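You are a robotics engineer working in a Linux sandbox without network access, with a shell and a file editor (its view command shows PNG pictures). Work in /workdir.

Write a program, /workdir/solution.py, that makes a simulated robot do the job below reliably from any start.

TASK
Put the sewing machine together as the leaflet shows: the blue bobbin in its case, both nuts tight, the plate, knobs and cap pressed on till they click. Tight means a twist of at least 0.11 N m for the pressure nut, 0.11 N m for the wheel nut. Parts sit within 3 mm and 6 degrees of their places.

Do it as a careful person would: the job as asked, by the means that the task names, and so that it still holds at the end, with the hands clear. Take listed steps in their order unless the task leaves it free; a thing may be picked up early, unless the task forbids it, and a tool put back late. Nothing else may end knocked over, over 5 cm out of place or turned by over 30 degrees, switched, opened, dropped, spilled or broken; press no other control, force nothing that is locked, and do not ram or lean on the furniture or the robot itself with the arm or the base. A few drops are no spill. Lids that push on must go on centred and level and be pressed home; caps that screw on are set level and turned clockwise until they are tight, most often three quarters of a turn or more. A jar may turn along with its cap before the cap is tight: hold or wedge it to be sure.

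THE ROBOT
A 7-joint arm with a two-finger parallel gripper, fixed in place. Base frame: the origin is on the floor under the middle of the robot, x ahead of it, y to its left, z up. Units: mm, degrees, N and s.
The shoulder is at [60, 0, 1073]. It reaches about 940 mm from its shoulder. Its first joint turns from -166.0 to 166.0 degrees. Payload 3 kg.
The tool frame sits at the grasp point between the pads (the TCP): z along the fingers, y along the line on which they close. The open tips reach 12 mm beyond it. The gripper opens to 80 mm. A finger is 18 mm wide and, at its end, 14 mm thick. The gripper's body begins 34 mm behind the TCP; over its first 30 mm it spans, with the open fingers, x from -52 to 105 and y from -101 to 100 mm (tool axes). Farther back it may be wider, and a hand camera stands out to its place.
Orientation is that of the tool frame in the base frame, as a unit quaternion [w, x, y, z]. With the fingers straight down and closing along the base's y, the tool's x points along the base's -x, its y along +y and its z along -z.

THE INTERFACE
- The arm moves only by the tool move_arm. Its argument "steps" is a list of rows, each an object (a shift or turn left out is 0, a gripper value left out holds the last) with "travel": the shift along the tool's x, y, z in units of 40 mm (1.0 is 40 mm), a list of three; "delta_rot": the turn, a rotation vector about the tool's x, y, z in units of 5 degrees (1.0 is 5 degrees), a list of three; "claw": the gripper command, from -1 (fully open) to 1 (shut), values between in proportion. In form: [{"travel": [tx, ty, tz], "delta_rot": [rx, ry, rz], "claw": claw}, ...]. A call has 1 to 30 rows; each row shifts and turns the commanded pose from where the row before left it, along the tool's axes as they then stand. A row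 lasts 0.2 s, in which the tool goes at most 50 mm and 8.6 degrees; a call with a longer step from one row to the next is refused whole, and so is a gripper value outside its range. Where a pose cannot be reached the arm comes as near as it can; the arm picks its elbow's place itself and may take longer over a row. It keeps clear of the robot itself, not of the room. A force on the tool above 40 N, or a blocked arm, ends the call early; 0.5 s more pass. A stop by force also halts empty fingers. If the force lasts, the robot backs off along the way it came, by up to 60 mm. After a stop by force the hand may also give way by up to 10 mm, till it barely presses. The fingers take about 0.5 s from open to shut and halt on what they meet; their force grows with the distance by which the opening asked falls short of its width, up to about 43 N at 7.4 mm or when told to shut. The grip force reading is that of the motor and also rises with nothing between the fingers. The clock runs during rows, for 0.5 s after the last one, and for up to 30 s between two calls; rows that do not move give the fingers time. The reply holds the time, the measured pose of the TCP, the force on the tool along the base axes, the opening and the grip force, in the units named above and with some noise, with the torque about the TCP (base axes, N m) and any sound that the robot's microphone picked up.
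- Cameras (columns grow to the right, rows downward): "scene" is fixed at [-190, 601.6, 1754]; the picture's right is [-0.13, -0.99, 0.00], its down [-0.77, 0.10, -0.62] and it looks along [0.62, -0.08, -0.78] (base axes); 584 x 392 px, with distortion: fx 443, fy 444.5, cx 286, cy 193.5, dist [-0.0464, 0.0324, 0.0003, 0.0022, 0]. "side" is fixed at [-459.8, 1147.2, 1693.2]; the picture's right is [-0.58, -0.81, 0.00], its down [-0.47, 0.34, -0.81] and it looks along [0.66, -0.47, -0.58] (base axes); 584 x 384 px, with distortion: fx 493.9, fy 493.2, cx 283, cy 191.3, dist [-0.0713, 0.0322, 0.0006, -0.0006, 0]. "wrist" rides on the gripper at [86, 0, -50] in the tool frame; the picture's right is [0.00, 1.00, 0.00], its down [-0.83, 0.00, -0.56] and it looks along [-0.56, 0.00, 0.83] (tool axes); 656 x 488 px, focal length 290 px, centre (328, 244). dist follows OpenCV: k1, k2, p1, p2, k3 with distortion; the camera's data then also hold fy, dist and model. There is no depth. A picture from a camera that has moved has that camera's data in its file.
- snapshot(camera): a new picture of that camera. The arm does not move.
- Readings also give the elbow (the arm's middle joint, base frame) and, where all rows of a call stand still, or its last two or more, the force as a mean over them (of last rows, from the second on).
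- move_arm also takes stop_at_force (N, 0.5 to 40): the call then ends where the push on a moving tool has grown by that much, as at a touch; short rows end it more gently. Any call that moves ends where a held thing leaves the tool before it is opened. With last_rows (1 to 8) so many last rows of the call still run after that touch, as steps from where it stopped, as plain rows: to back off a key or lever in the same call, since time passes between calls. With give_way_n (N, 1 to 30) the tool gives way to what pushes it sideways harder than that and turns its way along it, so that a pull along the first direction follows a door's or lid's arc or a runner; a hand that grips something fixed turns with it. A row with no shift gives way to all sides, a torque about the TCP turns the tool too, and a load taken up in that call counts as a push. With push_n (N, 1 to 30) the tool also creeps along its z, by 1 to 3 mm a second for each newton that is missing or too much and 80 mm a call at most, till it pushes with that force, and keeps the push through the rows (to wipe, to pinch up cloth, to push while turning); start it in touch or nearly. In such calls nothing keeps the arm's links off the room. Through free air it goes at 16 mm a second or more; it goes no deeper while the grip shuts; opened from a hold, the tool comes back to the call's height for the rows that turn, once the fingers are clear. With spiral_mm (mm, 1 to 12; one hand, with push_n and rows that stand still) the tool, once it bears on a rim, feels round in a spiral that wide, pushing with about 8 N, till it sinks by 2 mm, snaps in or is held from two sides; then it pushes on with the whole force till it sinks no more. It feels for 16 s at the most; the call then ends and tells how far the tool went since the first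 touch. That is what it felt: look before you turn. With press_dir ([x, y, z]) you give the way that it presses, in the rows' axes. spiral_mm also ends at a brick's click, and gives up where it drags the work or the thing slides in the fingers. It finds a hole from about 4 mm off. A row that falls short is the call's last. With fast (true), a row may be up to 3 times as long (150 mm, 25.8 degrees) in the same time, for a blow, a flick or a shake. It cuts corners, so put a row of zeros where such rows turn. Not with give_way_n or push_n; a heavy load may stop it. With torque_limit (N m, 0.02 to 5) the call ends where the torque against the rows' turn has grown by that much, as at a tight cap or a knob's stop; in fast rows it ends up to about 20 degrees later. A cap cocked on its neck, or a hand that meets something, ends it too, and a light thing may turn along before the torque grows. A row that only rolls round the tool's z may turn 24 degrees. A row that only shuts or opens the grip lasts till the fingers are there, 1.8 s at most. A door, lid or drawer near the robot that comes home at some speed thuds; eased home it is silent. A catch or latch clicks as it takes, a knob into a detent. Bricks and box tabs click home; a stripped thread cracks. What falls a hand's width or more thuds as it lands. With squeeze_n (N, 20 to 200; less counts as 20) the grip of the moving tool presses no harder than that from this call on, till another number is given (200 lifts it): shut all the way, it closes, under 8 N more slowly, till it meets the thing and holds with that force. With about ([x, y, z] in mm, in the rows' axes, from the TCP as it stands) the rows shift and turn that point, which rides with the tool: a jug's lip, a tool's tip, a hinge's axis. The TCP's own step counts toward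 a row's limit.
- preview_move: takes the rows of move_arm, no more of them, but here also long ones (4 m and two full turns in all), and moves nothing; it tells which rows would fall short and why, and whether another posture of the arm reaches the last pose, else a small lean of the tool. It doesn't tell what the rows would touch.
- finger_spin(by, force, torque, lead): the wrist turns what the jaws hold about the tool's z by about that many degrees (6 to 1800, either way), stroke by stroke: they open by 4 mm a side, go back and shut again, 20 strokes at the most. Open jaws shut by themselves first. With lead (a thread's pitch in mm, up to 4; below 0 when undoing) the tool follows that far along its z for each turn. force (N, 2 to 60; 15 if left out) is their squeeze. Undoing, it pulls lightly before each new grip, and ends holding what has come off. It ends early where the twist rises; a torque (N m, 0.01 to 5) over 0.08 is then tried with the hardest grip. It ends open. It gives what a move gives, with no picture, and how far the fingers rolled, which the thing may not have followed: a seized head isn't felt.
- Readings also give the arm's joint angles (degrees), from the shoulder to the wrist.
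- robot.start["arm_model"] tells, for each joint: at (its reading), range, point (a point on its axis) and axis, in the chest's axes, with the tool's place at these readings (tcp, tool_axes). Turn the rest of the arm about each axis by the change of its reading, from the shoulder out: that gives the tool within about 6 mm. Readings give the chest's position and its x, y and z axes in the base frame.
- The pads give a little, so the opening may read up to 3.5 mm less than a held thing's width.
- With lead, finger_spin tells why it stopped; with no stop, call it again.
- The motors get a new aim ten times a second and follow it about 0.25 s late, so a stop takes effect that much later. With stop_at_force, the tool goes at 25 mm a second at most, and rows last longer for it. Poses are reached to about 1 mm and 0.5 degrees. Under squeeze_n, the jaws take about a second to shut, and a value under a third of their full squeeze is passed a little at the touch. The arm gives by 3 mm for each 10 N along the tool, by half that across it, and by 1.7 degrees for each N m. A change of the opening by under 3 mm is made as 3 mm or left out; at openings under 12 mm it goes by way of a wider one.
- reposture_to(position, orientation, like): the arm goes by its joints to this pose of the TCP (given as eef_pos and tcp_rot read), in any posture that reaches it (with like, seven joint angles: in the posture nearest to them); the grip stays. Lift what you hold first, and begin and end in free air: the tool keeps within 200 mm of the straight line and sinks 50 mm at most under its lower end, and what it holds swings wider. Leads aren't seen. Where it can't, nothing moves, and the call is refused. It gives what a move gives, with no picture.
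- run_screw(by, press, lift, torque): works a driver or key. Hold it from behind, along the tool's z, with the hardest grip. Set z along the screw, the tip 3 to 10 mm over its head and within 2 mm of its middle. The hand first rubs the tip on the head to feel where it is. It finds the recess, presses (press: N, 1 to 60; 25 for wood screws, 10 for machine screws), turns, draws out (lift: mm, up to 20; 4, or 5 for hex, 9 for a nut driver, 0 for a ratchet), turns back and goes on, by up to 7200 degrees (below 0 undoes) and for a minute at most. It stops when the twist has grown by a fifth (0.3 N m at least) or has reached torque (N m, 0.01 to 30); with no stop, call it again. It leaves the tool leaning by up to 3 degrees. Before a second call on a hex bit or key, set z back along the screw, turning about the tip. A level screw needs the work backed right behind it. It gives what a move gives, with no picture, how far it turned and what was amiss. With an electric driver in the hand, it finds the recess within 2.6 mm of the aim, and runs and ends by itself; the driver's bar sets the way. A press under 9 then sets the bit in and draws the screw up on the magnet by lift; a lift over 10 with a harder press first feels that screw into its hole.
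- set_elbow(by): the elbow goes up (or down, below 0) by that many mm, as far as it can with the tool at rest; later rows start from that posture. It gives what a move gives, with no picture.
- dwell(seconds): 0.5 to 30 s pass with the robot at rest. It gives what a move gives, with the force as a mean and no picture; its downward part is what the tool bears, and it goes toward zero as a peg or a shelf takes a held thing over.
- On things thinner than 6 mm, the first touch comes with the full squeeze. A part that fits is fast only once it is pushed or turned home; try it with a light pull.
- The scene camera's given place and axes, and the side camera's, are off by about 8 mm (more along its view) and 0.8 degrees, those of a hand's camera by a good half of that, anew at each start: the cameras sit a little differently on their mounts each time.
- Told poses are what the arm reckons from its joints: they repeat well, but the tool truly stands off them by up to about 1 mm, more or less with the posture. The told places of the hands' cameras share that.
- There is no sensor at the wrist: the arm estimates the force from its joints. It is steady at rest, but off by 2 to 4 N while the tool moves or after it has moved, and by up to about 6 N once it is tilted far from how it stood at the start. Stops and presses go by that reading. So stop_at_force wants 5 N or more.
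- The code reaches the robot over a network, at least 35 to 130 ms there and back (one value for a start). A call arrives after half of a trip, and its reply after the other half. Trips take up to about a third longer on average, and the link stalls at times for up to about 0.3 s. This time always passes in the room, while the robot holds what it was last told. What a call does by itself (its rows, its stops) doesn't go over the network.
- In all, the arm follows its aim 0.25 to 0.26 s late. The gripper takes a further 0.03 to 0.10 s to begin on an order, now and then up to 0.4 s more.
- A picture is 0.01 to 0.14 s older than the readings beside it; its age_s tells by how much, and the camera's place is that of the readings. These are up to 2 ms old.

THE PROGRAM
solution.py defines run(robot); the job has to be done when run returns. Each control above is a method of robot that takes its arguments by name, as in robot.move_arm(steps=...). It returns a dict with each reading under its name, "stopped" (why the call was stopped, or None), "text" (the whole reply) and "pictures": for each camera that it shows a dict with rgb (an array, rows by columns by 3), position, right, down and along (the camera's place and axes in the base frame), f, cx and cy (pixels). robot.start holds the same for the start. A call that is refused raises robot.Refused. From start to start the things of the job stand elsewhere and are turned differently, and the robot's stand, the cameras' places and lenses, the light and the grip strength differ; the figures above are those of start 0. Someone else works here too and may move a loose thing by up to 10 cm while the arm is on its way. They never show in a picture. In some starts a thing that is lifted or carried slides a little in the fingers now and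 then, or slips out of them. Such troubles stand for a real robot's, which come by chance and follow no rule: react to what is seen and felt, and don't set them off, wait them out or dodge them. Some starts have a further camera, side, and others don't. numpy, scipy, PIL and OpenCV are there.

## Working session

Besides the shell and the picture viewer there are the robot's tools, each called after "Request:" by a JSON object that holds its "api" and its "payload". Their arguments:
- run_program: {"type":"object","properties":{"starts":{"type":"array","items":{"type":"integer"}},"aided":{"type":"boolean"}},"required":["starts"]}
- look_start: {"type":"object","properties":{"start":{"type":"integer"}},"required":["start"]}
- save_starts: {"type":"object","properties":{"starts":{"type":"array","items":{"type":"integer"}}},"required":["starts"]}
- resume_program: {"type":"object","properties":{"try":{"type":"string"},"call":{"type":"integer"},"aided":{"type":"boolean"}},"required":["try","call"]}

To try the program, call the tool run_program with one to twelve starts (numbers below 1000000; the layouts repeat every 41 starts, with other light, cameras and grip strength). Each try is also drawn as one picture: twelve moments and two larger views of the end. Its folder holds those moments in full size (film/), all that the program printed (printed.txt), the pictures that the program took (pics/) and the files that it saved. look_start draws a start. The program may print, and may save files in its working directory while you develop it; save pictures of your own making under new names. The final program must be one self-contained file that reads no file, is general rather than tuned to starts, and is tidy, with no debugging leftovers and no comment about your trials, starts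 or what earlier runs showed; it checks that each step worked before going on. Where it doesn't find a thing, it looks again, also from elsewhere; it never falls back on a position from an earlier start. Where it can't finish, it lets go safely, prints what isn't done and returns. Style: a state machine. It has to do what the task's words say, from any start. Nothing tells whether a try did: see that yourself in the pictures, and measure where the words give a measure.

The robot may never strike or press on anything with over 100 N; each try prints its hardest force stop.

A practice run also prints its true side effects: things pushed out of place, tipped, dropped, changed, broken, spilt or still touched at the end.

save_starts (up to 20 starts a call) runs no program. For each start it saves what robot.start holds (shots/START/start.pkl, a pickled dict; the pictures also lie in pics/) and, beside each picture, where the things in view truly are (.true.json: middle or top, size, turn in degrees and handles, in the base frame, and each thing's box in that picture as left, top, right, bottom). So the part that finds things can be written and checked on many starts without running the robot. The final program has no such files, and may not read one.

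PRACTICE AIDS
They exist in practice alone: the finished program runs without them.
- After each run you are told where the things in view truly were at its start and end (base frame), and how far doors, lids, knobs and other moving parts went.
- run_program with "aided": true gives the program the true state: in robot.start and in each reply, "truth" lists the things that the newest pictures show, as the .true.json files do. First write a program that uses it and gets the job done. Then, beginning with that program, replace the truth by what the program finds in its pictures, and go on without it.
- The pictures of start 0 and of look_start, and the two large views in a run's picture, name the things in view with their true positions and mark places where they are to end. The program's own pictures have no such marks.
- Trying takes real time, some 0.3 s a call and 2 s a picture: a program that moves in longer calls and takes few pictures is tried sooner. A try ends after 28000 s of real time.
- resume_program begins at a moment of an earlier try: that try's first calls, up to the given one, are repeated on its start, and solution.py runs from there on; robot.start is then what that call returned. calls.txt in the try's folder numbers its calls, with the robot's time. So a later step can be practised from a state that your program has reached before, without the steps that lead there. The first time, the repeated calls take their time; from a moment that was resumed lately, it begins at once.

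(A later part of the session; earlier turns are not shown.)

```bash
cd /workdir; wc -l src/*.py; cat dev/mk.sh; cat src/a_head.py src/b_model.py
```

```text
   74 src/a_head.py
  175 src/b_model.py
  170 src/c_kin.py
  144 src/d_arm.py
  109 src/e_view.py
  135 src/f_machine.py
  104 src/g_outline.py
  125 src/h_finder.py
  196 src/i_plan.py
  400 src/j_job.py
 1632 total
cd /workdir; cat src/[a-y]_*.py "$@" > solution.py; python3 -m py_compile solution.py && python3 -m pyflakes solution.py 2>/dev/null | grep -v redefinition; rm -rf __pycache__; true
"""Put the sewing machine together in the order of its leaflet.

Lengths are in mm, angles in degrees, poses are 4 x 4 matrices. Once the machine is found,
all poses are in its frame: the origin lies on the table under the middle of its base,
x points to the hand wheel's end, y to the back and z up.
"""
import re
from collections import Counter
from dataclasses import dataclass
from functools import cached_property, lru_cache
from itertools import product

import cv2
import numpy as np
from scipy.optimize import least_squares, linear_sum_assignment
from scipy.spatial.transform import Rotation

X, Y, Z = np.eye(3)


class Trouble(Exception):
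    """A step did not go as it should."""


# ---------------------------------------------------------------- geometry

def unit(v):
    v = np.asarray(v, float)
    return v / np.linalg.norm(v, axis=-1, keepdims=True)


def pose(position=(0, 0, 0), axes=np.eye(3)):
    T = np.eye(4)
    T[:3, :3], T[:3, 3] = axes, position
    return T


def turn(vector):
    """The pose that is turned about the origin by this rotation vector."""
    return pose(axes=Rotation.from_rotvec(np.array(vector, float), degrees=True).as_matrix())


def turn_of(T):
    return Rotation.from_matrix(T[..., :3, :3]).as_rotvec(degrees=True)


def square(axes):
    u, _, vt = np.linalg.svd(axes)
    return u @ vt


def aimed(position, z, x):
    """The pose at a position with its z along z and its x as near to x as can be."""
    z = unit(z)
    x = unit(np.asarray(x, float) - z * np.dot(x, z))
    return pose(position, np.column_stack([x, np.cross(z, x), z]))


def carry(T, points):
    return np.asarray(points, float) @ T[:3, :3].T + T[:3, 3]


def between(A, B, share):
    step = turn(turn_of(inv(A) @ B) * share)
    return pose(A[:3, 3] + (B[:3, 3] - A[:3, 3]) * share, (A @ step)[:3, :3])


def lattice(*spans):
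    return np.stack(np.meshgrid(*spans, indexing="ij"), -1).reshape(-1, len(spans)).astype(float)


inv = np.linalg.inv
norm = np.linalg.norm


# ---------------------------------------------------------------- the machine and its parts

@dataclass(frozen=True, eq=False)
class Part:
    """A part's frame lies in the middle of the side that goes on first; its z points away."""
    name: str
    radius: float
    height: float
    width: float        # where the fingers take it
    tips: float         # height of the finger tips over its foot
    leans: tuple        # of the hand against its axis, the best first
    seat: np.ndarray    # where it belongs
    entry: float        # how far over its seat it first meets the machine
    rest: float         # how far over its seat a light push leaves it
    fixing: str

    @property
    def middle(self):
        return Z * self.height / 2


def upright(x, y, z):
    return pose((x, y, z))


WELL = (-154.0, -12.0)
STEEP = (0, 15, 30, 40)
PARTS = (
    Part("bobbin case", 17.5, 16, 35, 10, (-10,), upright(*WELL, 34.8), 17, 11, "drop"),
    Part("wound bobbin", 10.5, 11.5, 21, 6, (-10,), upright(*WELL, 39), 12, 8.5, "drop"),
    Part("cover plate", 41, 16, 26, 5, (-10,), upright(*WELL, 52), 3, 1, "click"),
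    Part("presser spring", 6.5, 20, 13, 6, STEEP, upright(-79, 6, 232), 34, 0, "slide"),
    Part("pressure nut", 11.5, 14, 23, 2, (0,), upright(-79, 6, 252), 14, 6, "screw"),
    Part("stitch knob", 19, 22, 38, 5, STEEP, aimed((114, -35.8, 125), -Y, Z), 14, 2, "click"),
    Part("tension knob", 14, 20, 28, 5, STEEP, aimed((-77, -27.5, 165), -Y, Z), 14, 2, "click"),
    Part("hand wheel", 52, 36, 34.5, 17, STEEP + (45,), aimed((161.3, 0, 200), X, Z), 47, 0, "slide"),
    Part("wheel nut", 16, 17, 32, 2, STEEP + (45,), aimed((197.5, 0, 200), X, Z), 11, 7.5, "screw"),
    Part("empty bobbin", 10.5, 11.5, 21, 2, STEEP, upright(117, 0, 240), 13, 0, "slide"),
    Part("thread reel", 15.5, 44, 31, 24, STEEP, upright(24, 0, 227.7), 56.3, 0, "slide"),
    Part("reel cap", 13, 15, 26, 2, STEEP, upright(24, 0, 271.7), 12.3, 2, "click"),
)
CASE, BLUE_BOBBIN, PLATE, SPRING, PRESSURE_NUT, _, _, WHEEL, WHEEL_NUT, EMPTY_BOBBIN, REEL, CAP = PARTS
REVERSIBLE = (BLUE_BOBBIN, SPRING, EMPTY_BOBBIN, REEL)
HANDLE_THICKNESS = 9.0
PITCHES = {PRESSURE_NUT: 1.0, WHEEL_NUT: 1.25}


class Solid:
    """An obstacle: a box with these half sizes about its frame, widened by `rim` all round its z."""

    def __init__(self, frame, half, rim=0.0):
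        self.middle = frame[:3, 3].astype(np.float32)
        self.axes = frame[:3, :3].astype(np.float32)
        self.half = np.array(half, np.float32)
        self.rim = np.float32(rim)
        self.reach = np.abs(self.axes) @ (self.half + (rim, rim, 0))
        self.top = self.middle[2] + self.reach[2]

    def distance(self, points):
        out = np.maximum(np.abs((points - self.middle) @ self.axes) - self.half, 0)
        return np.hypot(np.maximum(np.hypot(out[..., 0], out[..., 1]) - self.rim, 0), out[..., 2])

    def hides(self, eye, points):
        """Whether its box stands between the eye and each of the points."""
        start, rays = (eye - self.middle) @ self.axes, (points - eye) @ self.axes + 1e-9
        half = self.half + (self.rim, self.rim, 0)
        one, other = (-half - start) / rays, (half - start) / rays
        enter, leave = np.minimum(one, other).max(-1), np.maximum(one, other).min(-1)
        return (enter < leave) & (enter < 1) & (leave > 0)


def block(x0, x1, y0, y1, z0, z1):
    low, high = np.array([x0, y0, z0]), np.array([x1, y1, z1])
    return Solid(pose((low + high) / 2), (high - low) / 2)


def rod(start, end, radius):
    along = np.subtract(end, start)
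    return Solid(aimed(np.add(start, end) / 2, along, (0.6, 0.7, 0.4)), (0, 0, norm(along) / 2), radius)


def solids_of(part, T, margin=0):
    """The obstacles that a part is at this pose."""
    if part is PLATE:
        shapes = [((30, 28, 1.5), 0), ((4.5, 13, 8), 0)]
    elif part is WHEEL:
        shapes = [((0, 0, 8), 52), ((0, 0, 18), 17)]
    else:
        shapes = [((0, 0, part.height / 2), part.radius)]
    return [Solid(T @ pose(Z * half[2]), half + Z * margin, rim + margin) for half, rim in shapes]


TABLE_FRONT = -265.0
BED_HEIGHT = 55.0
TABLE = block(-600, 600, TABLE_FRONT - 10, 440, -60, 0)
MACHINE = [
    block(-205, 205, -100, 100, 0, 27),         # base
    block(-192, 192, -88, 88, 0, 55),           # bed
    block(-105, -54, -27, 27, 120, 232),        # head
    block(-100, -62, -26, 16, 55, 120),         # needle and presser foot
    block(-63, -51, -42, -26, 205, 225),        # take-up lever
    rod((-54, 0, 200), (50, 0, 200), 30),       # arm
    rod((50, 0, 200), (162, 0, 200), 37),
    rod((117, 0, 55), (117, 0, 200), 38),       # column
    rod((117, 0, 55), (117, 0, 80), 50),
    rod((162, 0, 200), (208, 0, 200), 6),       # shaft
    rod((-77, -27, 165), (-77, -42, 165), 4),   # knob spindles
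    rod((114, -35, 125), (114, -50, 125), 4),
    rod((-79, 6, 230), (-79, 6, 266), 3),       # presser post, reel pin, winder
    rod((24, 0, 228), (24, 0, 284), 3),
    rod((117, 0, 235), (117, 0, 253), 3),
]
LEAFLET = pose((-315, 264, 0)) @ turn(Z * 10)
LEAFLET_BOARD = Solid(LEAFLET @ pose((0, -120, 0)) @ turn(X * -30) @ pose((0, 70, 155)), (257, 70, 175))
ROOM = [
    LEAFLET_BOARD,
    block(595, 900, -900, 900, -700, 2000),     # walls
    block(-900, 900, 435, 900, -700, 2000),
]


def supports(points, level, margin):
    """Whether the table, or at its level the machine's bed, lies under the points and `margin` round them."""
    half = (192, 88) if level > BED_HEIGHT / 2 else (570, -TABLE_FRONT)
    return (np.abs(points[..., :2]) < np.subtract(half, margin)).all(-1)


def leaning(lean):
    """The tool pointing down at the origin; leaning above 0 lifts the camera."""
    return turn(Y * -lean) @ aimed((0, 0, 0), -Z, X)


def grip_pose(part, lean):
    """The tool in the frame of a part that it takes."""
    return pose(Z * (part.tips + np.abs(leaning(lean)[2, [0, 2]]) @ (9, 8))) @ leaning(lean) @ pose(Z * -4)


def pinch(part, width, opening, lean, tilt, aside, ahead, depth):
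    """The tool in the frame of a standing part, before and after the fingers shut on `depth` mm of it; or None.

    Tilting lifts one finger. Shutting takes the tilt out, and draws in a part that stands aside.
    """
    rise, roll = np.sin(np.radians([lean, abs(tilt)]))
    ground = max(part.tips, 1.5) if part in (PLATE, WHEEL) else 1.5
    highest = part.height - width / 2 * roll - ahead * rise
    tips = max(highest - depth, ground + 9 * rise + (opening / 2 + 14) * roll)
    if highest - tips < 3.99:
        return None
    hand = leaning(lean) @ pose(Z * -12)
    return pose((-ahead, aside, tips)) @ turn(X * tilt) @ hand, pose((-ahead, 0, tips)) @ hand


def resting(part, slant):
    """The pose of a part that rests over the origin, turned about its y: by 90 on its side, by 180 upside down."""
    depth = np.abs(turn(Y * slant)[2, [0, 2]]) @ (part.radius, part.height / 2)
    return pose(Z * depth) @ turn(Y * slant) @ pose(-part.middle)


def slant_of(T):
    return 90 * round(np.degrees(np.arccos(np.clip(T[2, 2], -1, 1))) / 90)


def turning_grip(part, lean, slants):
    """The tool in the frame of a part, with the pads on much of its flank and the tips off the table at both slants."""
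    axes = leaning(lean)[:3, :3]
    places = lattice(np.arange(-18, 18.1, 0.5), (0,), np.arange(-10, part.height + 20, 0.5))
    tips = places[:, None] + lattice((-9, 9), (0,), (12,)) @ axes.T
    free = np.all([carry(resting(part, slant), tips)[..., 2] > 1.5 for slant in slants], (0, 2))
    if part is WHEEL:
        free &= (tips[..., 2] > part.tips).all(1)
    flank = (np.linspace(0, 1, 24)[:, None] * Z * part.height - places[:, None]) @ axes
    cover = np.clip(np.minimum(9 - np.abs(flank[..., 0]), 10 - np.abs(flank[..., 2] - 2)), 0, 3).mean(1)
    cover -= norm(places + 3 * axes[:, 2] - part.middle, axis=1) / 100
    return pose(places[np.where(free, cover, -np.inf).argmax()], axes)
```

```bash
cd /workdir; cat src/c_kin.py src/d_arm.py
```

```text
# ---------------------------------------------------------------- kinematics and clearance

def shell(x0, x1, y0, y1, z0, z1, radius):
    """Balls (x, y, z, radius) that line the inside of a box."""
    spans = [np.linspace(a + radius, b - radius, int(np.ceil((b - a - 2 * radius) / (2.2 * radius))) + 1)
             for a, b in ((x0, x1), (y0, y1), (z0, z1))]
    points = lattice(*spans)
    outer = ((points == points.min(0)) | (points == points.max(0))).any(1)
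    return np.column_stack([points[outer], np.full(outer.sum(), radius)])


HAND = np.vstack([
    shell(-19, 19, -101, 101, -51, -37, 7),
    shell(-29, 29, -102, 102, -60, -43, 8),
    shell(-35, 35, -104, 104, -126, -51, 14),
    shell(-53, -26, -17, 17, -100, -44, 6),      # block opposite the camera
    shell(78, 108, -19, 19, -88, -51, 7),        # camera
    shell(28, 88, -16, 16, -112, -72, 14),       # its bracket
])
FINGER = np.vstack([shell(-9, 9, 0, 14, -8, 12, 3), shell(-10, 10, 0, 20, -22, -6, 4), shell(-10, 10, 0, 26, -36, -20, 5)])
# Link, middle (from the shoulder, with all joints at zero) and radius.
ARM = np.array([
    (3, 0, 0, 100, 60), (3, 0, 0, 170, 60), (3, 0, 0, 240, 60),
    (3, 82.5, -55, 316, 60), (3, 82.5, 0, 316, 60), (3, 82.5, 55, 316, 60),
    (5, 0, 0, 390, 60), (5, 0, 0, 440, 60), (5, 0, 0, 490, 60), (5, 0, 25, 540, 52),
    (5, 0, 60, 580, 45), (5, 0, 80, 620, 40), (5, 0, 85, 660, 42), (5, 0, 70, 700, 58),
    (6, 0, 0, 700, 56), (6, -45, 0, 700, 52), (6, -88, 0, 680, 52), (6, -88, 0, 730, 50),
    (7, -88, 0, 772, 50), (7, -88, 0, 790, 47),
])


def fingers(opening):
    one = FINGER + (0, opening / 2, 0, 0)
    return np.vstack([one, one * (1, -1, 1, 1)])


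def gap(points, radii, obstacles):
    """The least distance from each set of balls (sets x balls x 3) to the obstacles, up to 60 mm."""
    points = points.astype(np.float32)
    low, high = points.min(1) - radii.max() - 60, points.max(1) + radii.max() + 60
    least = np.full(len(points), 60.0)
    for solid in obstacles:
        near = ((low < solid.middle + solid.reach) & (high > solid.middle - solid.reach)).all(1)
        if near.any():
            least[near] = np.minimum(least[near], (solid.distance(points[near]) - radii).min(1))
    return least


def tool_gap(tools, balls, obstacles):
    """The same for balls that ride with the tool, at each of its poses."""
    points = balls[:, :3] @ tools[:, :3, :3].transpose(0, 2, 1) + tools[:, None, :3, 3]
    return gap(points, balls[:, 3], obstacles)


class Kinematics:
    """The arm model, for many postures at once, in the frame that `origin` gives in the base."""

    def __init__(self, start, origin):
        model = start["arm_model"]
        chest = inv(origin) @ pose(start["chest position"], square(np.array(start["chest axes"]).T))
        self.low, self.high = np.array(model["range"]).T
        self.points = carry(chest, model["point"])
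        self.axes = unit(model["axis"]) @ chest[:3, :3].T
        at_zero = self.links(-np.array([model["at"]]))[0]
        self.tool = at_zero[7] @ chest @ pose(model["tcp"], square(np.array(model["tool_axes"]).T))
        self.points = np.array([carry(T, p) for T, p in zip(at_zero, self.points)])
        self.axes = np.array([T[:3, :3] @ a for T, a in zip(at_zero, self.axes)])
        self.shoulder = self.points[0]
        self.ahead = chest[:3, :3]
        self.balls = ARM[:, 1:4] @ self.ahead.T + self.shoulder
        self.mast = rod(*carry(inv(origin), [(-160, 168, 700), (-160, 168, 1650)]), 30)
        self.trunk = rod(self.shoulder - Z * 1000, self.shoulder + Z * 60, 170)

    def links(self, q):
        """How far each link is displaced by these joint angles."""
        K = np.cross(np.eye(3), self.axes[:, None])
        angle = np.radians(q)[..., None, None]
        steps = np.zeros((len(q), 7, 4, 4))
        steps[..., :3, :3] = np.eye(3) + np.sin(angle) * K + (1 - np.cos(angle)) * (K @ K)
        steps[..., :3, 3] = self.points - (steps[..., :3, :3] @ self.points[..., None])[..., 0]
        steps[..., 3, 3] = 1
        links = [np.tile(np.eye(4), (len(q), 1, 1))]
        for j in range(7):
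            links.append(links[-1] @ steps[:, j])
        return np.stack(links, 1)

    def forward(self, q):
        return self.links(np.atleast_2d(q))[:, 7] @ self.tool

    def jacobian(self, q):
        links = self.links(q)
        tools = links[:, 7] @ self.tool
        axes = (links[:, :7, :3, :3] @ self.axes[..., None])[..., 0]
        points = (links[:, :7, :3, :3] @ self.points[..., None])[..., 0] + links[:, :7, :3, 3]
        columns = np.concatenate([np.cross(axes, tools[:, None, :3, 3] - points), 200 * axes], -1)
        return tools, columns.transpose(0, 2, 1)

    def within_reach(self, tools):
        """Whether the stretched arm can bring its wrist to where these tool poses need it."""
        toward = self.shoulder - tools[..., :3, 3] + 207 * tools[..., :3, 2]
        along = (toward * tools[..., :3, 2]).sum(-1)
        return np.hypot(along, np.sqrt((toward ** 2).sum(-1) - along ** 2) - 88) < 722

    def strain(self, q):
        """How awkward a posture is: near the joints' ends, stretched, or with the elbow aside."""
        near = np.maximum(25 - np.minimum(q - self.low, self.high - q), 0) / 12
        stretched = np.maximum(55 - q[..., 3], 0) / 15
        return (near ** 2).sum(-1) + stretched ** 2 + (q[..., 2] / 70) ** 2 + (q[..., 4] / 160) ** 2

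    def solve(self, goals, q, rounds=20, relax=0):
        """Joint angles for the goals, from the seeds q; the first `relax` rounds also ease the posture."""
        q = np.array(q, float)
        low, high = self.low + 4, self.high - 4
        low[3] = 28
        for n in range(rounds + 1):
            tools, J = self.jacobian(q)
            twist = np.radians(turn_of(goals[:, :3, :3] @ tools[:, :3, :3].transpose(0, 2, 1)))
            miss = np.column_stack([goals[:, :3, 3] - tools[:, :3, 3], 200 * twist])
            size = norm(miss, axis=1)
            if n == rounds or (n >= relax and size.max() < 0.05):
                return q, size < 0.5
            miss *= np.minimum(1, 120 / (size + 1e-9))[:, None]
            ease = np.zeros_like(q)
            if n < relax:
                slope = self.strain(q[:, None] + np.eye(7)) - self.strain(q[:, None] - np.eye(7))
                ease = np.radians(np.clip(-120 * slope, -6, 6))
            free = np.ones_like(q)
            for _ in range(2):
                Jf = J * free[:, None]
                rest = miss[..., None] - Jf @ ease[..., None]
                Jt = Jf.transpose(0, 2, 1)
                step = np.degrees((Jt @ np.linalg.solve(Jf @ Jt + 60 * np.eye(6), rest))[..., 0] + ease * free)
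                free = free * ~(((q <= low) & (step < 0)) | ((q >= high) & (step > 0)))
            q = np.clip(q + step * free, low, high)

    def postures(self, goals):
        """Easy postures for the goals: which goal each one reaches, and its joint angles."""
        local = (goals[:, :3, 3] - 200 * goals[:, :3, 2] - self.shoulder) @ self.ahead
        bearing = np.degrees(np.arctan2(local[:, 1], local[:, 0]))
        seeds = np.array([(-0.7 * j3, 15, j3, 100, j5, 100, j7) for j3, j5 in ((0, 0), (35, -70), (-35, 70))
                          for j7 in (-150, -45, 60)], float)
        index = np.repeat(np.arange(len(goals)), len(seeds))
        q = np.tile(seeds, (len(goals), 1))
        q[:, 0] += bearing[index]
        q, reached = self.solve(goals[index], q, rounds=36, relax=24)
        index, q = index[reached], q[reached]
        _, distinct = np.unique(np.column_stack([index, np.round(q / 25)]), axis=0, return_index=True)
        return index[distinct], q[distinct]

    def arm_gap(self, q, obstacles):
        links = self.links(q)[:, ARM[:, 0].astype(int)]
        points = (links[..., :3, :3] @ self.balls[..., None])[..., 0] + links[..., :3, 3]
        tools = self.forward(q)
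        return np.minimum(gap(points, ARM[:, 4], obstacles + [self.mast]), tool_gap(tools, HAND, [self.mast, self.trunk]))

    def follow(self, tracks, obstacles):
        """For tracks of tool poses (tracks x poses): which can be gone through, from what posture, at what cost."""
        index, first = self.postures(tracks[:, -1])
        if not len(index):
            return index, first, np.zeros(0)
        q, cost, good = first, np.zeros(len(index)), np.ones(len(index), bool)
        for k in reversed(range(tracks.shape[1])):
            before = q
            q, reached = self.solve(tracks[index, k], q)
            room = self.arm_gap(q, obstacles)
            good &= reached & (room > 12) & (np.abs(q - before).max(1) < 45)
            cost = np.maximum(cost, self.strain(q) + (np.maximum(45 - room, 0) / 15) ** 2)
        return index[good], q[good], cost[good]


# ---------------------------------------------------------------- the arm

class Arm:
    """Moves the arm, keeps track of the pose it was told, and steers round the obstacles."""

    def __init__(self, robot):
        self.robot = robot
        self.reading = robot.start
        self.origin = np.eye(4)
        self.kinematics = Kinematics(robot.start, self.origin)
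        self.aim = self.tool
        self.unload()
        self.sounds = []
        self.dice = np.random.default_rng(0)

    def unload(self):
        self.load = np.zeros((0, 4))    # balls round what the hand holds
        self.lever = np.zeros(3)        # the direction in which its weight must not pull

    def work_in(self, origin):
        self.aim = inv(origin) @ self.origin @ self.aim
        self.origin = origin
        self.kinematics = Kinematics(self.robot.start, origin)

    @property
    def tool(self):
        w, x, y, z = self.reading["tcp_rot"]
        return inv(self.origin) @ pose(self.reading["eef_pos"], Rotation.from_quat([x, y, z, w]).as_matrix())

    @property
    def joints(self):
        return np.array(self.reading["joint angles"])

    @property
    def opening(self):
        return self.reading["grip_width"]

    @property
    def force(self):
        return np.array(self.reading["ft_force"]) @ self.origin[:3, :3]

    @property
    def torque(self):
        return np.array(self.reading["ft_torque"]) @ self.origin[:3, :3]

    def note(self, reply):
        """Keep a reply's readings and sounds; tells why the call was stopped, if it was."""
        self.reading = reply
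        self.sounds += re.findall(r"[a-z]+", str(reply.get("heard") or ""))
        return reply["stopped"]

    def send(self, rows, **options):
        return self.note(self.robot.move_arm(steps=rows, **options))

    def glide(self, *goals, pace=20.0, swing=6.0, **options):
        """Go through the poses in straight lines, by `pace` mm a row; tells why it stopped, if it did."""
        stations = [self.aim]
        for goal in goals:
            start = stations[-1]
            whole = inv(start) @ goal
            count = int(np.ceil(max(norm(whole[:3, 3]) / pace, norm(turn_of(whole)) / swing, 1e-6)))
            stations += [between(start, goal, k / count) for k in range(1, count + 1)]
        for first in range(0, len(stations) - 1, 30):
            leg = np.array(stations[first:first + 31])
            steps = inv(leg[:-1]) @ leg[1:]
            rows = [{"travel": (step[:3, 3] / 40).tolist(), "delta_rot": (turn_of(step) / 5).tolist()} for step in steps]
            stopped = self.send(rows, **options)
            self.aim = self.nearest_on(leg) if stopped else leg[-1]
            if stopped:
                return stopped
        return None

    def nearest_on(self, stations):
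        """A stopped call leaves the commanded pose on its line, as far along as the tool got."""
        line = np.array([between(a, b, share) for a, b in zip(stations, stations[1:]) for share in np.linspace(0, 1, 21)])
        off = inv(line) @ self.tool
        distance = np.hypot(norm(off[:, :3, 3], axis=1), norm(turn_of(off), axis=1))
        return line[distance.argmin()] if distance.min() < 3 else self.tool

    def open_to(self, width):
        self.send([{"claw": float(np.clip(1 - width / 40, -1, 1))}])

    def shut(self, squeeze=200):
        self.send([{"claw": 1.0}, {}], squeeze_n=squeeze)

    def gaps(self, q, obstacles):
        """How much room the arm, the hand and its load have in each posture."""
        tools = self.kinematics.forward(q)
        balls = np.vstack([HAND, fingers(self.opening), self.load])
        return np.minimum(self.kinematics.arm_gap(q, obstacles), tool_gap(tools, balls, obstacles))

    def route(self, end, obstacles):
        """Postures that lead to `end` on straight lines in joint space, with room to spare."""
        start = self.joints
        ends = np.array([start, end])
        places, room = self.kinematics.forward(ends)[:, :3, 3], self.gaps(ends, obstacles)

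        def clear(a, b, lenience):
            q = np.linspace(a, b, int(np.abs((b - a) * (1, 1, 1, 1, 0.5, 0.5, 0.3)).max() / 2.5) + 3)
            tools = self.kinematics.forward(q)
            if np.abs(tools[:, 2, :3] @ self.lever).max() > 0.52 + lenience:
                return False
            away = norm(tools[:, None, :3, 3] - places, axis=2)
            wanted = np.minimum((np.minimum(room * 0.7, room - 1) + away * 0.15).min(1), 35)
            return all((self.gaps(q[k::4], obstacles) >= wanted[k::4]).all() for k in (2, 0, 1, 3) if k < len(q))

        if clear(start, end, 0):
            return [end]
        lift = np.array([0, -1, 0, -0.3, 0, 0, 0])
        for spread in np.linspace(0, 30, 200):
            noise = self.dice.normal(0, spread, (2, 7)) * (0.6, 0.5, 0.5, 0.6, 1, 1, 1)
            share = self.dice.uniform(0, 0.35, 2)
            vias = [start + (end - start) * share[0], end + (start - end) * share[1]] + noise
            vias = np.clip(vias + lift * self.dice.uniform(5, 15 + spread, (2, 1)),
                           self.kinematics.low + 12, self.kinematics.high - 12)
            if all(clear(a, b, spread / 40) for a, b in ((start, vias[0]), (vias[1], end), vias)):
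                return [*vias, end]
        raise Trouble("no free way for the arm")

    def travel(self, goal, q, obstacles):
        """Go to the pose `goal` in the posture q."""
        here = self.joints
        for corner in self.route(q, obstacles):
            count = int(np.ceil(np.abs((corner - here) / (40, 30, 40, 40, 60, 60, 150)).max() + 1e-6))
            for station in np.linspace(here, corner, count + 1)[1:]:
                self.reposture(goal if np.allclose(station, q) else self.kinematics.forward(station)[0], station)
            here = corner

    def reposture(self, goal, q, splits=2):
        in_base = self.origin @ goal
        x, y, z, w = Rotation.from_matrix(in_base[:3, :3]).as_quat().tolist()
        try:
            stopped = self.note(self.robot.reposture_to(position=in_base[:3, 3].tolist(), orientation=[w, x, y, z],
                                                        like=q.tolist()))
        except self.robot.Refused:
            if not splits:
                raise
            halfway = (self.joints + q) / 2
            self.reposture(self.kinematics.forward(halfway)[0], halfway, splits - 1)
            return self.reposture(goal, q, splits - 1)
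        self.aim = self.tool if stopped else goal
        if stopped:
            raise Trouble(f"the arm was stopped on its way: {stopped}")
```

```bash
cd /workdir; cat src/j_job.py; cat dev/spy.py
```

```text
# ---------------------------------------------------------------- the job

# Where the camera stands, what it looks at, and which way is up in its picture.
OVERVIEW = (0, -120, 540), (0, -30, 0), (0, -1, 0)
FRONT_LEFT = (-110, -215, 340), (-30, -20, 60), (0, 1, 0)
FRONT_RIGHT = (130, -215, 340), (40, -20, 60), (0, 1, 0)
SURVEY = (
    ((-190, -110, 420), (-170, -30, 0), (-1, -0.3, 0)),
    FRONT_LEFT,
    FRONT_RIGHT,
    ((220, -100, 420), (190, -20, 0), (1, -0.3, 0)),
    ((30, -10, 440), (10, -20, 0), (0, 1, 0)),
    ((20, -200, 340), (20, -60, 55), (0, -1, 0)),
)
TOUCH = 8.0         # N, clear of the noise in the force reading
PRESS = 33.0        # N, at most, to make a part click
TIGHT = 0.17        # N m, with a margin over what the task asks
SETBACKS = 7        # for one part, before the job is given up
TWIST_STOP = "twist"


class Job:
    """The state machine: each state is a method that returns the next state, or None at the end."""

    def __init__(self, robot):
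        self.robot = robot
        self.arm = Arm(robot)
        self.lens = Lens(robot.start["pictures"]["wrist"], self.arm.tool)
        self.plan = Planner(self.arm)
        self.part = None        # the part being worked on
        self.grip = None
        self.hold = None        # its pose in the tool's frame, while it hangs in the fingers
        self.way = None         # to its seat
        self.refuge = None      # a free pose to back off to, while the hand is close to something
        self.setbacks = Counter()

    def run(self):
        state = self.find_machine
        while state:
            try:
                state = state()
            except (Trouble, self.robot.Refused) as trouble:
                state = self.after_setback(trouble)

    def after_setback(self, trouble):
        print(f"{self.part.name if self.part else 'machine'}: {trouble}")
        self.setbacks[self.part] += 1
        if self.setbacks[self.part] > SETBACKS + 3:
            return self.report
        return self.give_up if self.setbacks[self.part] > SETBACKS else self.back_off

    # ------------------------------------------------------------ senses and small moves

    @property
    def to_do(self):
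        return [part for part in PARTS if part not in self.plan.mounted]

    @property
    def screens(self):
        return SCREENS + self.plan.solids(but=self.part)

    def holding(self):
        return self.hold is not None and -4 < self.arm.opening - self.grip.width < 2

    def keep_hold(self):
        if not self.holding():
            raise Trouble("it is not in the fingers")

    def snap(self):
        self.arm.send([{}])
        picture = self.robot.snapshot(camera="wrist")["pictures"]["wrist"]
        return self.lens.settle(View(picture, np.array(self.arm.reading["eef_pos"]), self.arm.opening), self.arm.origin)

    def travel(self, way):
        self.arm.travel(way.track[0], way.joints, self.plan.obstacles() + [TABLE])

    def look(self, eye, target, up):
        """A view from this outlook, or None if the camera cannot get there."""
        rolls = np.array([0, 20, -20, 45, -45, 90, -90, 180])
        ahead = unit(np.subtract(target, eye))
        tracks = [[self.lens.tool_for(eye, target, carry(turn(ahead * roll), up))] for roll in rolls]
        way = self.plan.best_way(tracks, np.vstack([HAND, fingers(80)]), self.plan.obstacles(), 20, np.abs(rolls) / 12)
        if not way:
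            return None
        self.travel(way)
        return self.snap()

    def slide(self, *goals, **options):
        """A move on which nothing should be met."""
        stopped = self.arm.glide(*goals, **options)
        if stopped:
            raise Trouble(f"a move was stopped: {stopped}")

    def feel(self, goal):
        """Move on until something is really touched; one stop by force may be noise."""
        for _ in range(5):
            before = self.arm.tool[:3, 3]
            stopped = self.arm.glide(goal, pace=2, stop_at_force=TOUCH)
            if not stopped or norm(self.arm.tool[:3, 3] - before) < 1.2:
                return

    def height(self):
        """How far the held part is over its seat."""
        return (inv(self.part.seat) @ self.arm.tool @ self.hold)[2, 3]

    def over_seat(self, height, angle=0.0):
        """The tool pose that has the held part on its axis, that high and turned by that angle."""
        return self.part.seat @ pose((*self.offset, height)) @ turn(Z * (self.yaw + angle)) @ inv(self.hold)

    def let_go(self, room=8):
        self.arm.open_to(self.grip.width + room)
        self.hold = None
        self.arm.load = np.zeros((0, 4))

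    def retreat(self):
        if self.refuge is not None:
            self.slide(self.refuge, pace=10)
            self.refuge = None

    def forget_the_moved(self, view):
        """Drop from the map the loose parts whose places the view shows bare."""
        for part, T in list(self.plan.loose.items()):
            points = carry(T, CIRCLE * min(part.radius, 25) * 0.6 + Z * 2)
            odd = oddness([view], points, SCREENS + self.plan.solids(but=part))
            if (odd < 0.5).mean() > 0.7:
                del self.plan.loose[part]

    # ------------------------------------------------------------ states: finding things

    def find_machine(self):
        pictures = self.robot.start["pictures"].values()
        shoulder = carry(self.arm.origin, self.arm.kinematics.shoulder)
        score, origin = max((spot_machine(View(picture), shoulder) for picture in pictures), key=lambda spot: spot[0])
        if score < 0.4:
            raise Trouble("it is not seen")
        self.arm.work_in(origin)
        return self.survey

    def survey(self):
        views = [self.look(*OVERVIEW)]
        shoulder = carry(self.arm.origin, self.arm.kinematics.shoulder)
        score, origin = spot_machine(self.lens.settle(views[0], np.eye(4)), shoulder)
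        if score < 0.4:
            raise Trouble("it is not where it seemed to be")
        self.arm.work_in(calibrate(views, self.lens, origin))
        views += filter(None, (self.look(*outlook) for outlook in SURVEY))
        self.arm.work_in(calibrate(views, self.lens, self.arm.origin))
        self.plan.loose = find_parts(views, self.to_do, SCREENS + self.plan.solids())
        return self.search

    def search(self):
        """Look for the parts that are not on the map, first near the last place of work."""
        near = self.arm.tool[:3, 3] * (1, 1, 0)
        toward = unit((self.arm.kinematics.shoulder - near) * (1, 1, 0))
        outlooks = [(near + carry(turn(Z * angle), toward) * 90 + Z * 330, near, -toward) for angle in (0, 70, -70)]
        for outlook in (*outlooks, *SURVEY, OVERVIEW):
            if len(self.plan.loose) == len(self.to_do):
                break
            view = self.look(*outlook)
            if view:
                self.forget_the_moved(view)
                missing = [part for part in self.to_do if part not in self.plan.loose]
                self.plan.loose.update(find_parts([view], missing, SCREENS + self.plan.solids(margin=5)))
        return self.choose

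    def choose(self):
        """The next part of the leaflet, and the grip to take it by."""
        if not self.to_do:
            return self.finish
        self.part = self.to_do[0]
        if self.part not in self.plan.loose:
            raise Trouble("it is not found")
        for part in self.plan.shut_in_by_wheel() if self.part is WHEEL else ():
            self.grip = self.plan.odd_grip(part, self.plan.loose[part], self.plan.obstacles(part))
            if self.grip and self.setbacks[part] < SETBACKS / 2:
                self.part = part
                return self.approach
        T, obstacles = self.plan.loose[self.part], self.plan.obstacles(self.part)
        self.grip = self.plan.direct_grip(self.part, T, obstacles) or self.plan.odd_grip(self.part, T, obstacles)
        if not self.grip:
            raise Trouble("the hand cannot get at it")
        return self.approach

    # ------------------------------------------------------------ states: taking a part

    def approach(self):
        self.travel(self.grip.way)
        self.arm.open_to(self.grip.width + SLACK)
        view, expected = self.snap(), self.plan.loose[self.part]
        T, sure = fit_outline([view], self.part, expected, (7, 7, 0, 0, 0, 8 * (self.part is PLATE)), self.screens)
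        self.forget_the_moved(view)
        if sure < 0.3 or self.part not in self.plan.loose:
            self.plan.loose.pop(self.part, None)
            raise Trouble("it is no longer where it was")
        self.plan.loose[self.part] = T
        self.grip.way.track = T @ inv(expected) @ self.grip.way.track
        return self.grasp

    def grasp(self):
        self.refuge, above, goal = self.grip.way.track
        self.slide(above, pace=15)
        self.arm.glide(goal, pace=5, stop_at_force=TOUCH + 2)
        if self.arm.tool[2, 3] > goal[2, 3] + 2:
            self.feel(goal)
        if self.arm.tool[2, 3] > goal[2, 3] + 2:
            del self.plan.loose[self.part]
            raise Trouble("the fingers met something on their way down")
        if fit_outline([self.snap()], self.part, self.plan.loose.pop(self.part), (3, 3, 0, 0, 0, 0), self.screens)[1] < 0.27:
            raise Trouble("it is not between the fingers")
        self.arm.shut()
        self.hold = self.grip.hold
        self.keep_hold()
        self.arm.load = np.array([[*carry(self.hold, Z * self.part.height / 2), np.hypot(self.part.radius, self.part.height / 2)]])
        return self.lift

    def lift(self):
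        self.slide(pose(Z * 15) @ self.arm.aim, pace=5)
        self.retreat()
        self.keep_hold()
        return self.bring if self.grip.direct else self.set_down

    def set_down(self):
        """Stand the held part on a free place from which it is easy to take."""
        way = self.plan.handy_place(self.part, self.hold, self.grip.width)
        self.travel(way)
        self.keep_hold()
        self.refuge, above, goal = way.track
        self.slide(between(above, goal, 0.6), pace=10)
        self.feel(pose(Z * -4) @ goal)
        self.keep_hold()
        self.let_go(SLACK)
        self.plan.loose[self.part] = goal @ self.grip.hold
        self.retreat()
        return self.choose

    # ------------------------------------------------------------ states: mounting it

    def bring(self):
        self.way = self.plan.seat_way(self.part, self.hold)
        if not self.way:
            raise Trouble("the hand cannot bring it to its place")
        self.travel(self.way)
        self.keep_hold()
        self.offset = np.zeros(2)
        self.yaw = turn_of(inv(self.part.seat) @ self.way.track[0] @ self.hold)[2]
        return self.insert

    def insert(self):
        part = self.part
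        self.check_hold()
        self.arm.sounds.clear()
        self.refuge = self.over_seat(part.entry + STANDOFF)
        self.slide(self.over_seat(part.entry + 7), pace=12)
        goal = part.rest if part.fixing == "drop" else part.rest - 5
        for attempt in range(3):
            if attempt:
                self.feel_for_hole()
            self.feel(self.over_seat(goal))
            self.keep_hold()
            if self.height() < part.rest + 3:
                return {"click": self.press, "screw": self.screw}.get(part.fixing, self.release)
        raise Trouble(f"it stops {self.height() - part.rest:.0f} mm short")

    def check_hold(self):
        """See how the part sits in the fingers; a picture tells little along its line of sight."""
        view = self.snap()
        expected = view.tool @ self.hold
        T, score = fit_outline([view], self.part, expected, (7, 0, 10, 0, 9, 0), step=1.2)
        change, sight = inv(expected) @ T, unit(carry(inv(expected), view.eye) - Z * self.part.height / 2)
        shift, doubt = change[:3, 3], 0.3 ** 2 * np.eye(3) + 1.5 ** 2 * np.outer(sight, sight)
        spread = 0.6 ** 2 * np.eye(3)
        if shift @ np.linalg.solve(spread + doubt, shift) > 9:
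            down = self.part.seat[2, :3] @ turn(Z * self.yaw)[:3, :3]
            spread = spread + 4 ** 2 * (np.outer(Z, Z) + np.outer(down, down))
        self.seen_hold = self.hold, change, score
        self.hold = self.hold @ pose(spread @ np.linalg.solve(spread + doubt, shift) * (1, 0, 1))

    def feel_for_hole(self):
        along = -self.part.seat[:3, 2] @ self.arm.tool[:3, :3]
        self.arm.send([{}] * 3, push_n=10, spiral_mm=4, press_dir=along.tolist())
        self.arm.aim = self.arm.tool
        self.offset = (inv(self.part.seat) @ self.arm.tool @ self.hold)[:2, 3]

    def clicked(self):
        return [sound for sound in self.arm.sounds if sound in ("snap", "pop")][-1:] == ["snap"]

    def press(self):
        for attempt in range(3):
            if attempt:
                self.slide(self.over_seat(self.height() + 4), pace=2)
                self.feel(self.over_seat(-6))
                self.feel_for_hole()
            if not self.clicked():
                self.arm.glide(self.over_seat(self.height() - 14), pace=1, stop_at_force=PRESS)
            self.slide(self.over_seat(self.height()), pace=2)
            if self.clicked():
                return self.release
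        raise Trouble("it does not click")

    def screw(self):
        return self.spin if is_axial(self.hold) else self.stroke

    def spin(self):
        """Run the nut down with the wrist, till the twist asked for is met twice over."""
        pitch, height, rolled, posture = PITCHES[self.part], self.height(), 0.0, self.arm.joints
        self.slide(self.over_seat(height - 0.7), pace=1)
        poses = [self.over_seat(height * share) for share in (1, 0)]
        self.hold = None
        for _ in range(12):
            reply = self.robot.finger_spin(by=540, force=15, torque=TIGHT, lead=pitch)
            self.arm.note(reply)
            rolled += reply["fingers rolled"]
            self.arm.reposture(between(*poses, min(rolled / 360 * pitch / height, 1)), posture)
            if TWIST_STOP in str(reply["stopped"]) and reply["fingers rolled"] < 12:
                print(f"{self.part.name}: tight after {rolled / 360:.1f} turns")
                return self.release
        raise Trouble("it does not come tight")

    def stroke(self):
        """Turn the nut by swinging a leaning hand round its axis, till the fingers slip on it under the twist."""
        pitch, height, axis = PITCHES[self.part], self.height() - 0.7, self.part.seat[:3, 2]
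        swing = norm(turn_of(inv(self.way.track[2]) @ self.way.track[-1]))
        angle, posture, twists = 0.0, None, []
        self.slide(self.over_seat(height), pace=1)
        for count in range(int((self.part.rest / pitch + 4) * 180 / swing)):
            readings = []
            for end in np.linspace(angle, -swing, 4)[1:]:
                helix = [self.over_seat(max(height + (a - angle) / 360 * pitch, -0.3), a) for a in np.linspace(angle, end, 5)[1:]]
                self.slide(*helix, swing=8)
                height, angle = height + (end - angle) / 360 * pitch, end
                arm = (self.arm.tool[:3, 3] - self.part.seat[:3, 3]) / 1000
                readings.append((self.arm.torque + np.cross(arm, self.arm.force)) @ axis)
            twists.append(np.mean(readings))
            self.twists = twists, readings
            self.arm.open_to(self.part.width + 8)
            twist = np.mean(twists[-4:]) - np.mean(twists[:15])
            if height < 0 and twist > TIGHT:
                print(f"{self.part.name}: tight at about {twist:.2f} N m")
                return self.release
            self.slide(*[self.over_seat(max(height, -0.3), a) for a in np.linspace(-swing, swing, 13)[1:]], swing=8)
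            angle, posture = swing, self.arm.joints if posture is None else posture
            self.arm.reposture(self.over_seat(max(height, -0.3), angle), posture)
            self.arm.shut(24)
            self.keep_hold()
        raise Trouble("it does not come tight")

    def release(self):
        self.let_go(5 if self.part.fixing == "drop" else 8)
        self.refuge = pose(self.part.seat[:3, 2] * (self.part.entry + STANDOFF)) @ self.arm.aim
        self.retreat()
        return self.verify

    def verify(self):
        """See that the part sits in its place, and whether the machine has shifted."""
        part = self.part
        self.plan.mounted.append(part)
        views = [self.snap()]
        self.arm.open_to(60)
        views.append(self.look(*(FRONT_LEFT if part.seat[0, 3] < 50 else FRONT_RIGHT)))
        shift = machine_in(views[-1])
        if shift is not None and norm(carry(shift, DIAMONDS) - DIAMONDS, axis=1).max() > 1:
            self.plan.loose = {other: inv(shift) @ T for other, T in self.plan.loose.items()}
            self.arm.work_in(self.arm.origin @ shift)
            views = [self.lens.settle(view, self.arm.origin) for view in views]
        self.forget_the_moved(views[-1])
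        T, score = fit_outline(views, part, part.seat, (1, 1, 7, 0, 0, 0))
        self.seen_seat = (inv(part.seat) @ T)[:3, 3], score, shift
        if score < 0.3 or abs((inv(part.seat) @ T)[2, 3]) > 3:
            self.plan.mounted.remove(part)
            raise Trouble("it is not seen in its place")
        print(f"{part.name}: in place")
        return self.search

    # ------------------------------------------------------------ states: setbacks and the end

    def back_off(self):
        if self.holding():
            self.retreat()
            return self.set_down
        if self.hold is not None and self.arm.opening > 3:
            self.let_go()
        self.hold, self.arm.load = None, np.zeros((0, 4))
        self.retreat()
        return self.search if self.part else self.find_machine

    def give_up(self):
        return self.report

    def finish(self):
        self.look(*OVERVIEW)
        return self.report

    def report(self):
        print("Not done: " + ", ".join(part.name for part in self.to_do) if self.to_do else "The machine is put together.")


def run(robot):
    Job(robot).run()


# ---- development only
import pickle, traceback
np.set_printoptions(suppress=True,precision=2,linewidth=220)
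STATES=('find_machine','survey','search','choose','approach','grasp','lift','set_down','bring','insert','press','spin','stroke','release','verify','back_off')
class Spy(Job):
    def __init__(s,robot):
        s.log=[]; s.truth={}; s.state=''; s.calls=0; s.lines=[]; s.trace=[]; s.t_lift=0
        Job.__init__(s,Tap(robot,s))
    def say(s,*a): s.lines.append(' '.join(str(x) for x in a))
    def snap(s):
        v=Job.snap(s); d=s.robot.last
        s.log.append(dict(name=s.state+(' '+s.part.name if s.part else ''),pic=d['pictures']['wrist'],tcp=v.tcp,opening=v.opening,aim=s.arm.aim,truth=d.get('truth'),origin=s.arm.origin,hold=s.hold,loose={p.name:T for p,T in s.plan.loose.items()},mounted=[p.name for p in s.plan.mounted],call=s.calls))
        for t in d.get('truth') or []:
            o=s.truth.get(t['name']); s.truth[t['name']]=t
            if o and (norm(np.subtract(o['centre'],t['centre']))>2.5 or abs(o['tilt']-t['tilt'])>5) and not (s.part and t['name']==s.part.name and s.state in('insert','verify','set_down')):
                s.say('   !moved',t['name'],carry(inv(s.arm.origin),o['centre']).round(),'->',carry(inv(s.arm.origin),t['centre']).round(),'tilt',t['tilt'],'in',s.state)
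        return v
    def true(s,p): t=s.truth.get(p.name); return (carry(inv(s.arm.origin),t['centre']),t['tilt']) if t else (np.zeros(3),-1)
    def check_hold(s):
        Job.check_hold(s); H,D,sc=s.seen_hold; c,tilt=s.true(s.part); tr=carry(inv(s.arm.tool@H),c)-Z*s.part.height/2; est=(inv(H)@s.hold)[:3,3]
        s.say('   SLID' if norm(tr)>2 or norm(est)>2 else '   hold',s.part.name,D[:3,3],turn_of(D)[1].round(1),round(sc,2),'t%.0f'%(s.arm.reading['time']-s.t_lift),'est',est,'true',tr,tilt)
    def after_setback(s,t):
        s.say('   TROUBLE',t,s.arm.reading['time']); return Job.after_setback(s,t)
    def run(s):
        for n in STATES:
            if hasattr(s,n): setattr(s,n,s.wrap(n,getattr(s,n)))
        try: Job.run(s)
        except Exception: print(traceback.format_exc()[-600:])
        finally: s.save()
    def save(s):
        open('spy.txt','w').write('\n'.join(s.lines)+'\n')
        pickle.dump(dict(log=s.log,trace=s.trace,origin=s.arm.origin,error=s.lens.error,mount=s.lens.mount),open('log.pkl','wb'))
    def wrap(s,n,f):
        def g():
            s.state=n
            if n=='lift': s.t_lift=s.arm.reading['time']
            try: return f()
            finally:
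                o=''
                if n=='survey': o=f'{s.arm.origin[:3,3]} found {len(s.plan.loose)}'
                if n=='choose' and s.grip: o=f'lean {np.degrees(np.arccos(np.clip(-s.grip.hold[2,2],-1,1))):.0f} direct {s.grip.direct} cost {s.grip.way.cost:.1f}'
                if n=='grasp': o=f'w{s.arm.opening} g{s.arm.reading["gripper_force"]}'
                if n in('insert','press') and s.hold is not None: o=f'h{s.height():.1f} F{s.arm.force@s.part.seat[:3,:3]} off{s.offset}'
                if n=='stroke': o=np.array(s.twists[0])
                if n=='verify' and hasattr(s,'seen_seat'): d,sc,sh=s.seen_seat; c,tilt=s.true(s.part); o=f'{d} {sc:.2f} shift {None if sh is None else (sh[:2,3],turn_of(sh)[2].round(2))} true {carry(inv(s.part.seat),c)-Z*s.part.height/2} {tilt}'
                if o is not None and (len(o) or n in('set_down','back_off','spin')): s.say(f'#{s.calls} {n} {s.part.name if s.part else ""}',o)
        return g
class Tap:
    def __init__(s,robot,spy): s.r=robot; s.spy=spy; s.start=robot.start; s.Refused=robot.Refused
    def __getattr__(s,n):
        def f(**k):
            t0=s.spy.arm.reading['time']
            try: s.last=d=getattr(s.r,n)(**k)
            except s.Refused as e:
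                s.spy.say('   REFUSED',n,s.spy.state,str(e)[:200],s.spy.arm.joints,np.round(k.get('like',0))); raise
            s.spy.calls+=1
            s.spy.trace.append((s.spy.calls,s.spy.state,s.spy.part.name if s.spy.part else '',n,{x:k[x] for x in k if x!='steps'},len(k.get('steps',())),{x:d[x] for x in d if x not in('pictures','truth','text')}))
            if 'left the tool' in str(d.get('stopped')): s.spy.say('   SLIP',s.spy.part.name,'carried %.1f..%.1f s'%(t0-s.spy.t_lift,d['time']-s.spy.t_lift),'at',carry(inv(s.spy.arm.origin),d['eef_pos']).round())
            if d.get('heard') or (d.get('stopped') and 'as much as was asked' not in d['stopped']) or 'spiral_mm' in k:
                s.spy.say(f'   #{s.spy.calls} {s.spy.state} {n}',d.get('heard') or '',(d.get('stopped') or '')[:110],{x:d[x] for x in d if x not in ('stops so far','time','eef_pos','tcp_rot','ft_force','mean force','ft_torque','gripper_force','joint angles','elbow','chest position','chest axes',"joints allow a turn about the tool's z of",'text','stopped','pictures','truth','taken','heard')})
            return d
        return f
import builtins
def print(*a):
    if not any(w in str(a[0]) for w in('in place','tight after')): builtins.print(*[str(x)[:600 if 'File' in str(x) else 70] for x in a])
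def run(robot): Spy(robot).run()
```

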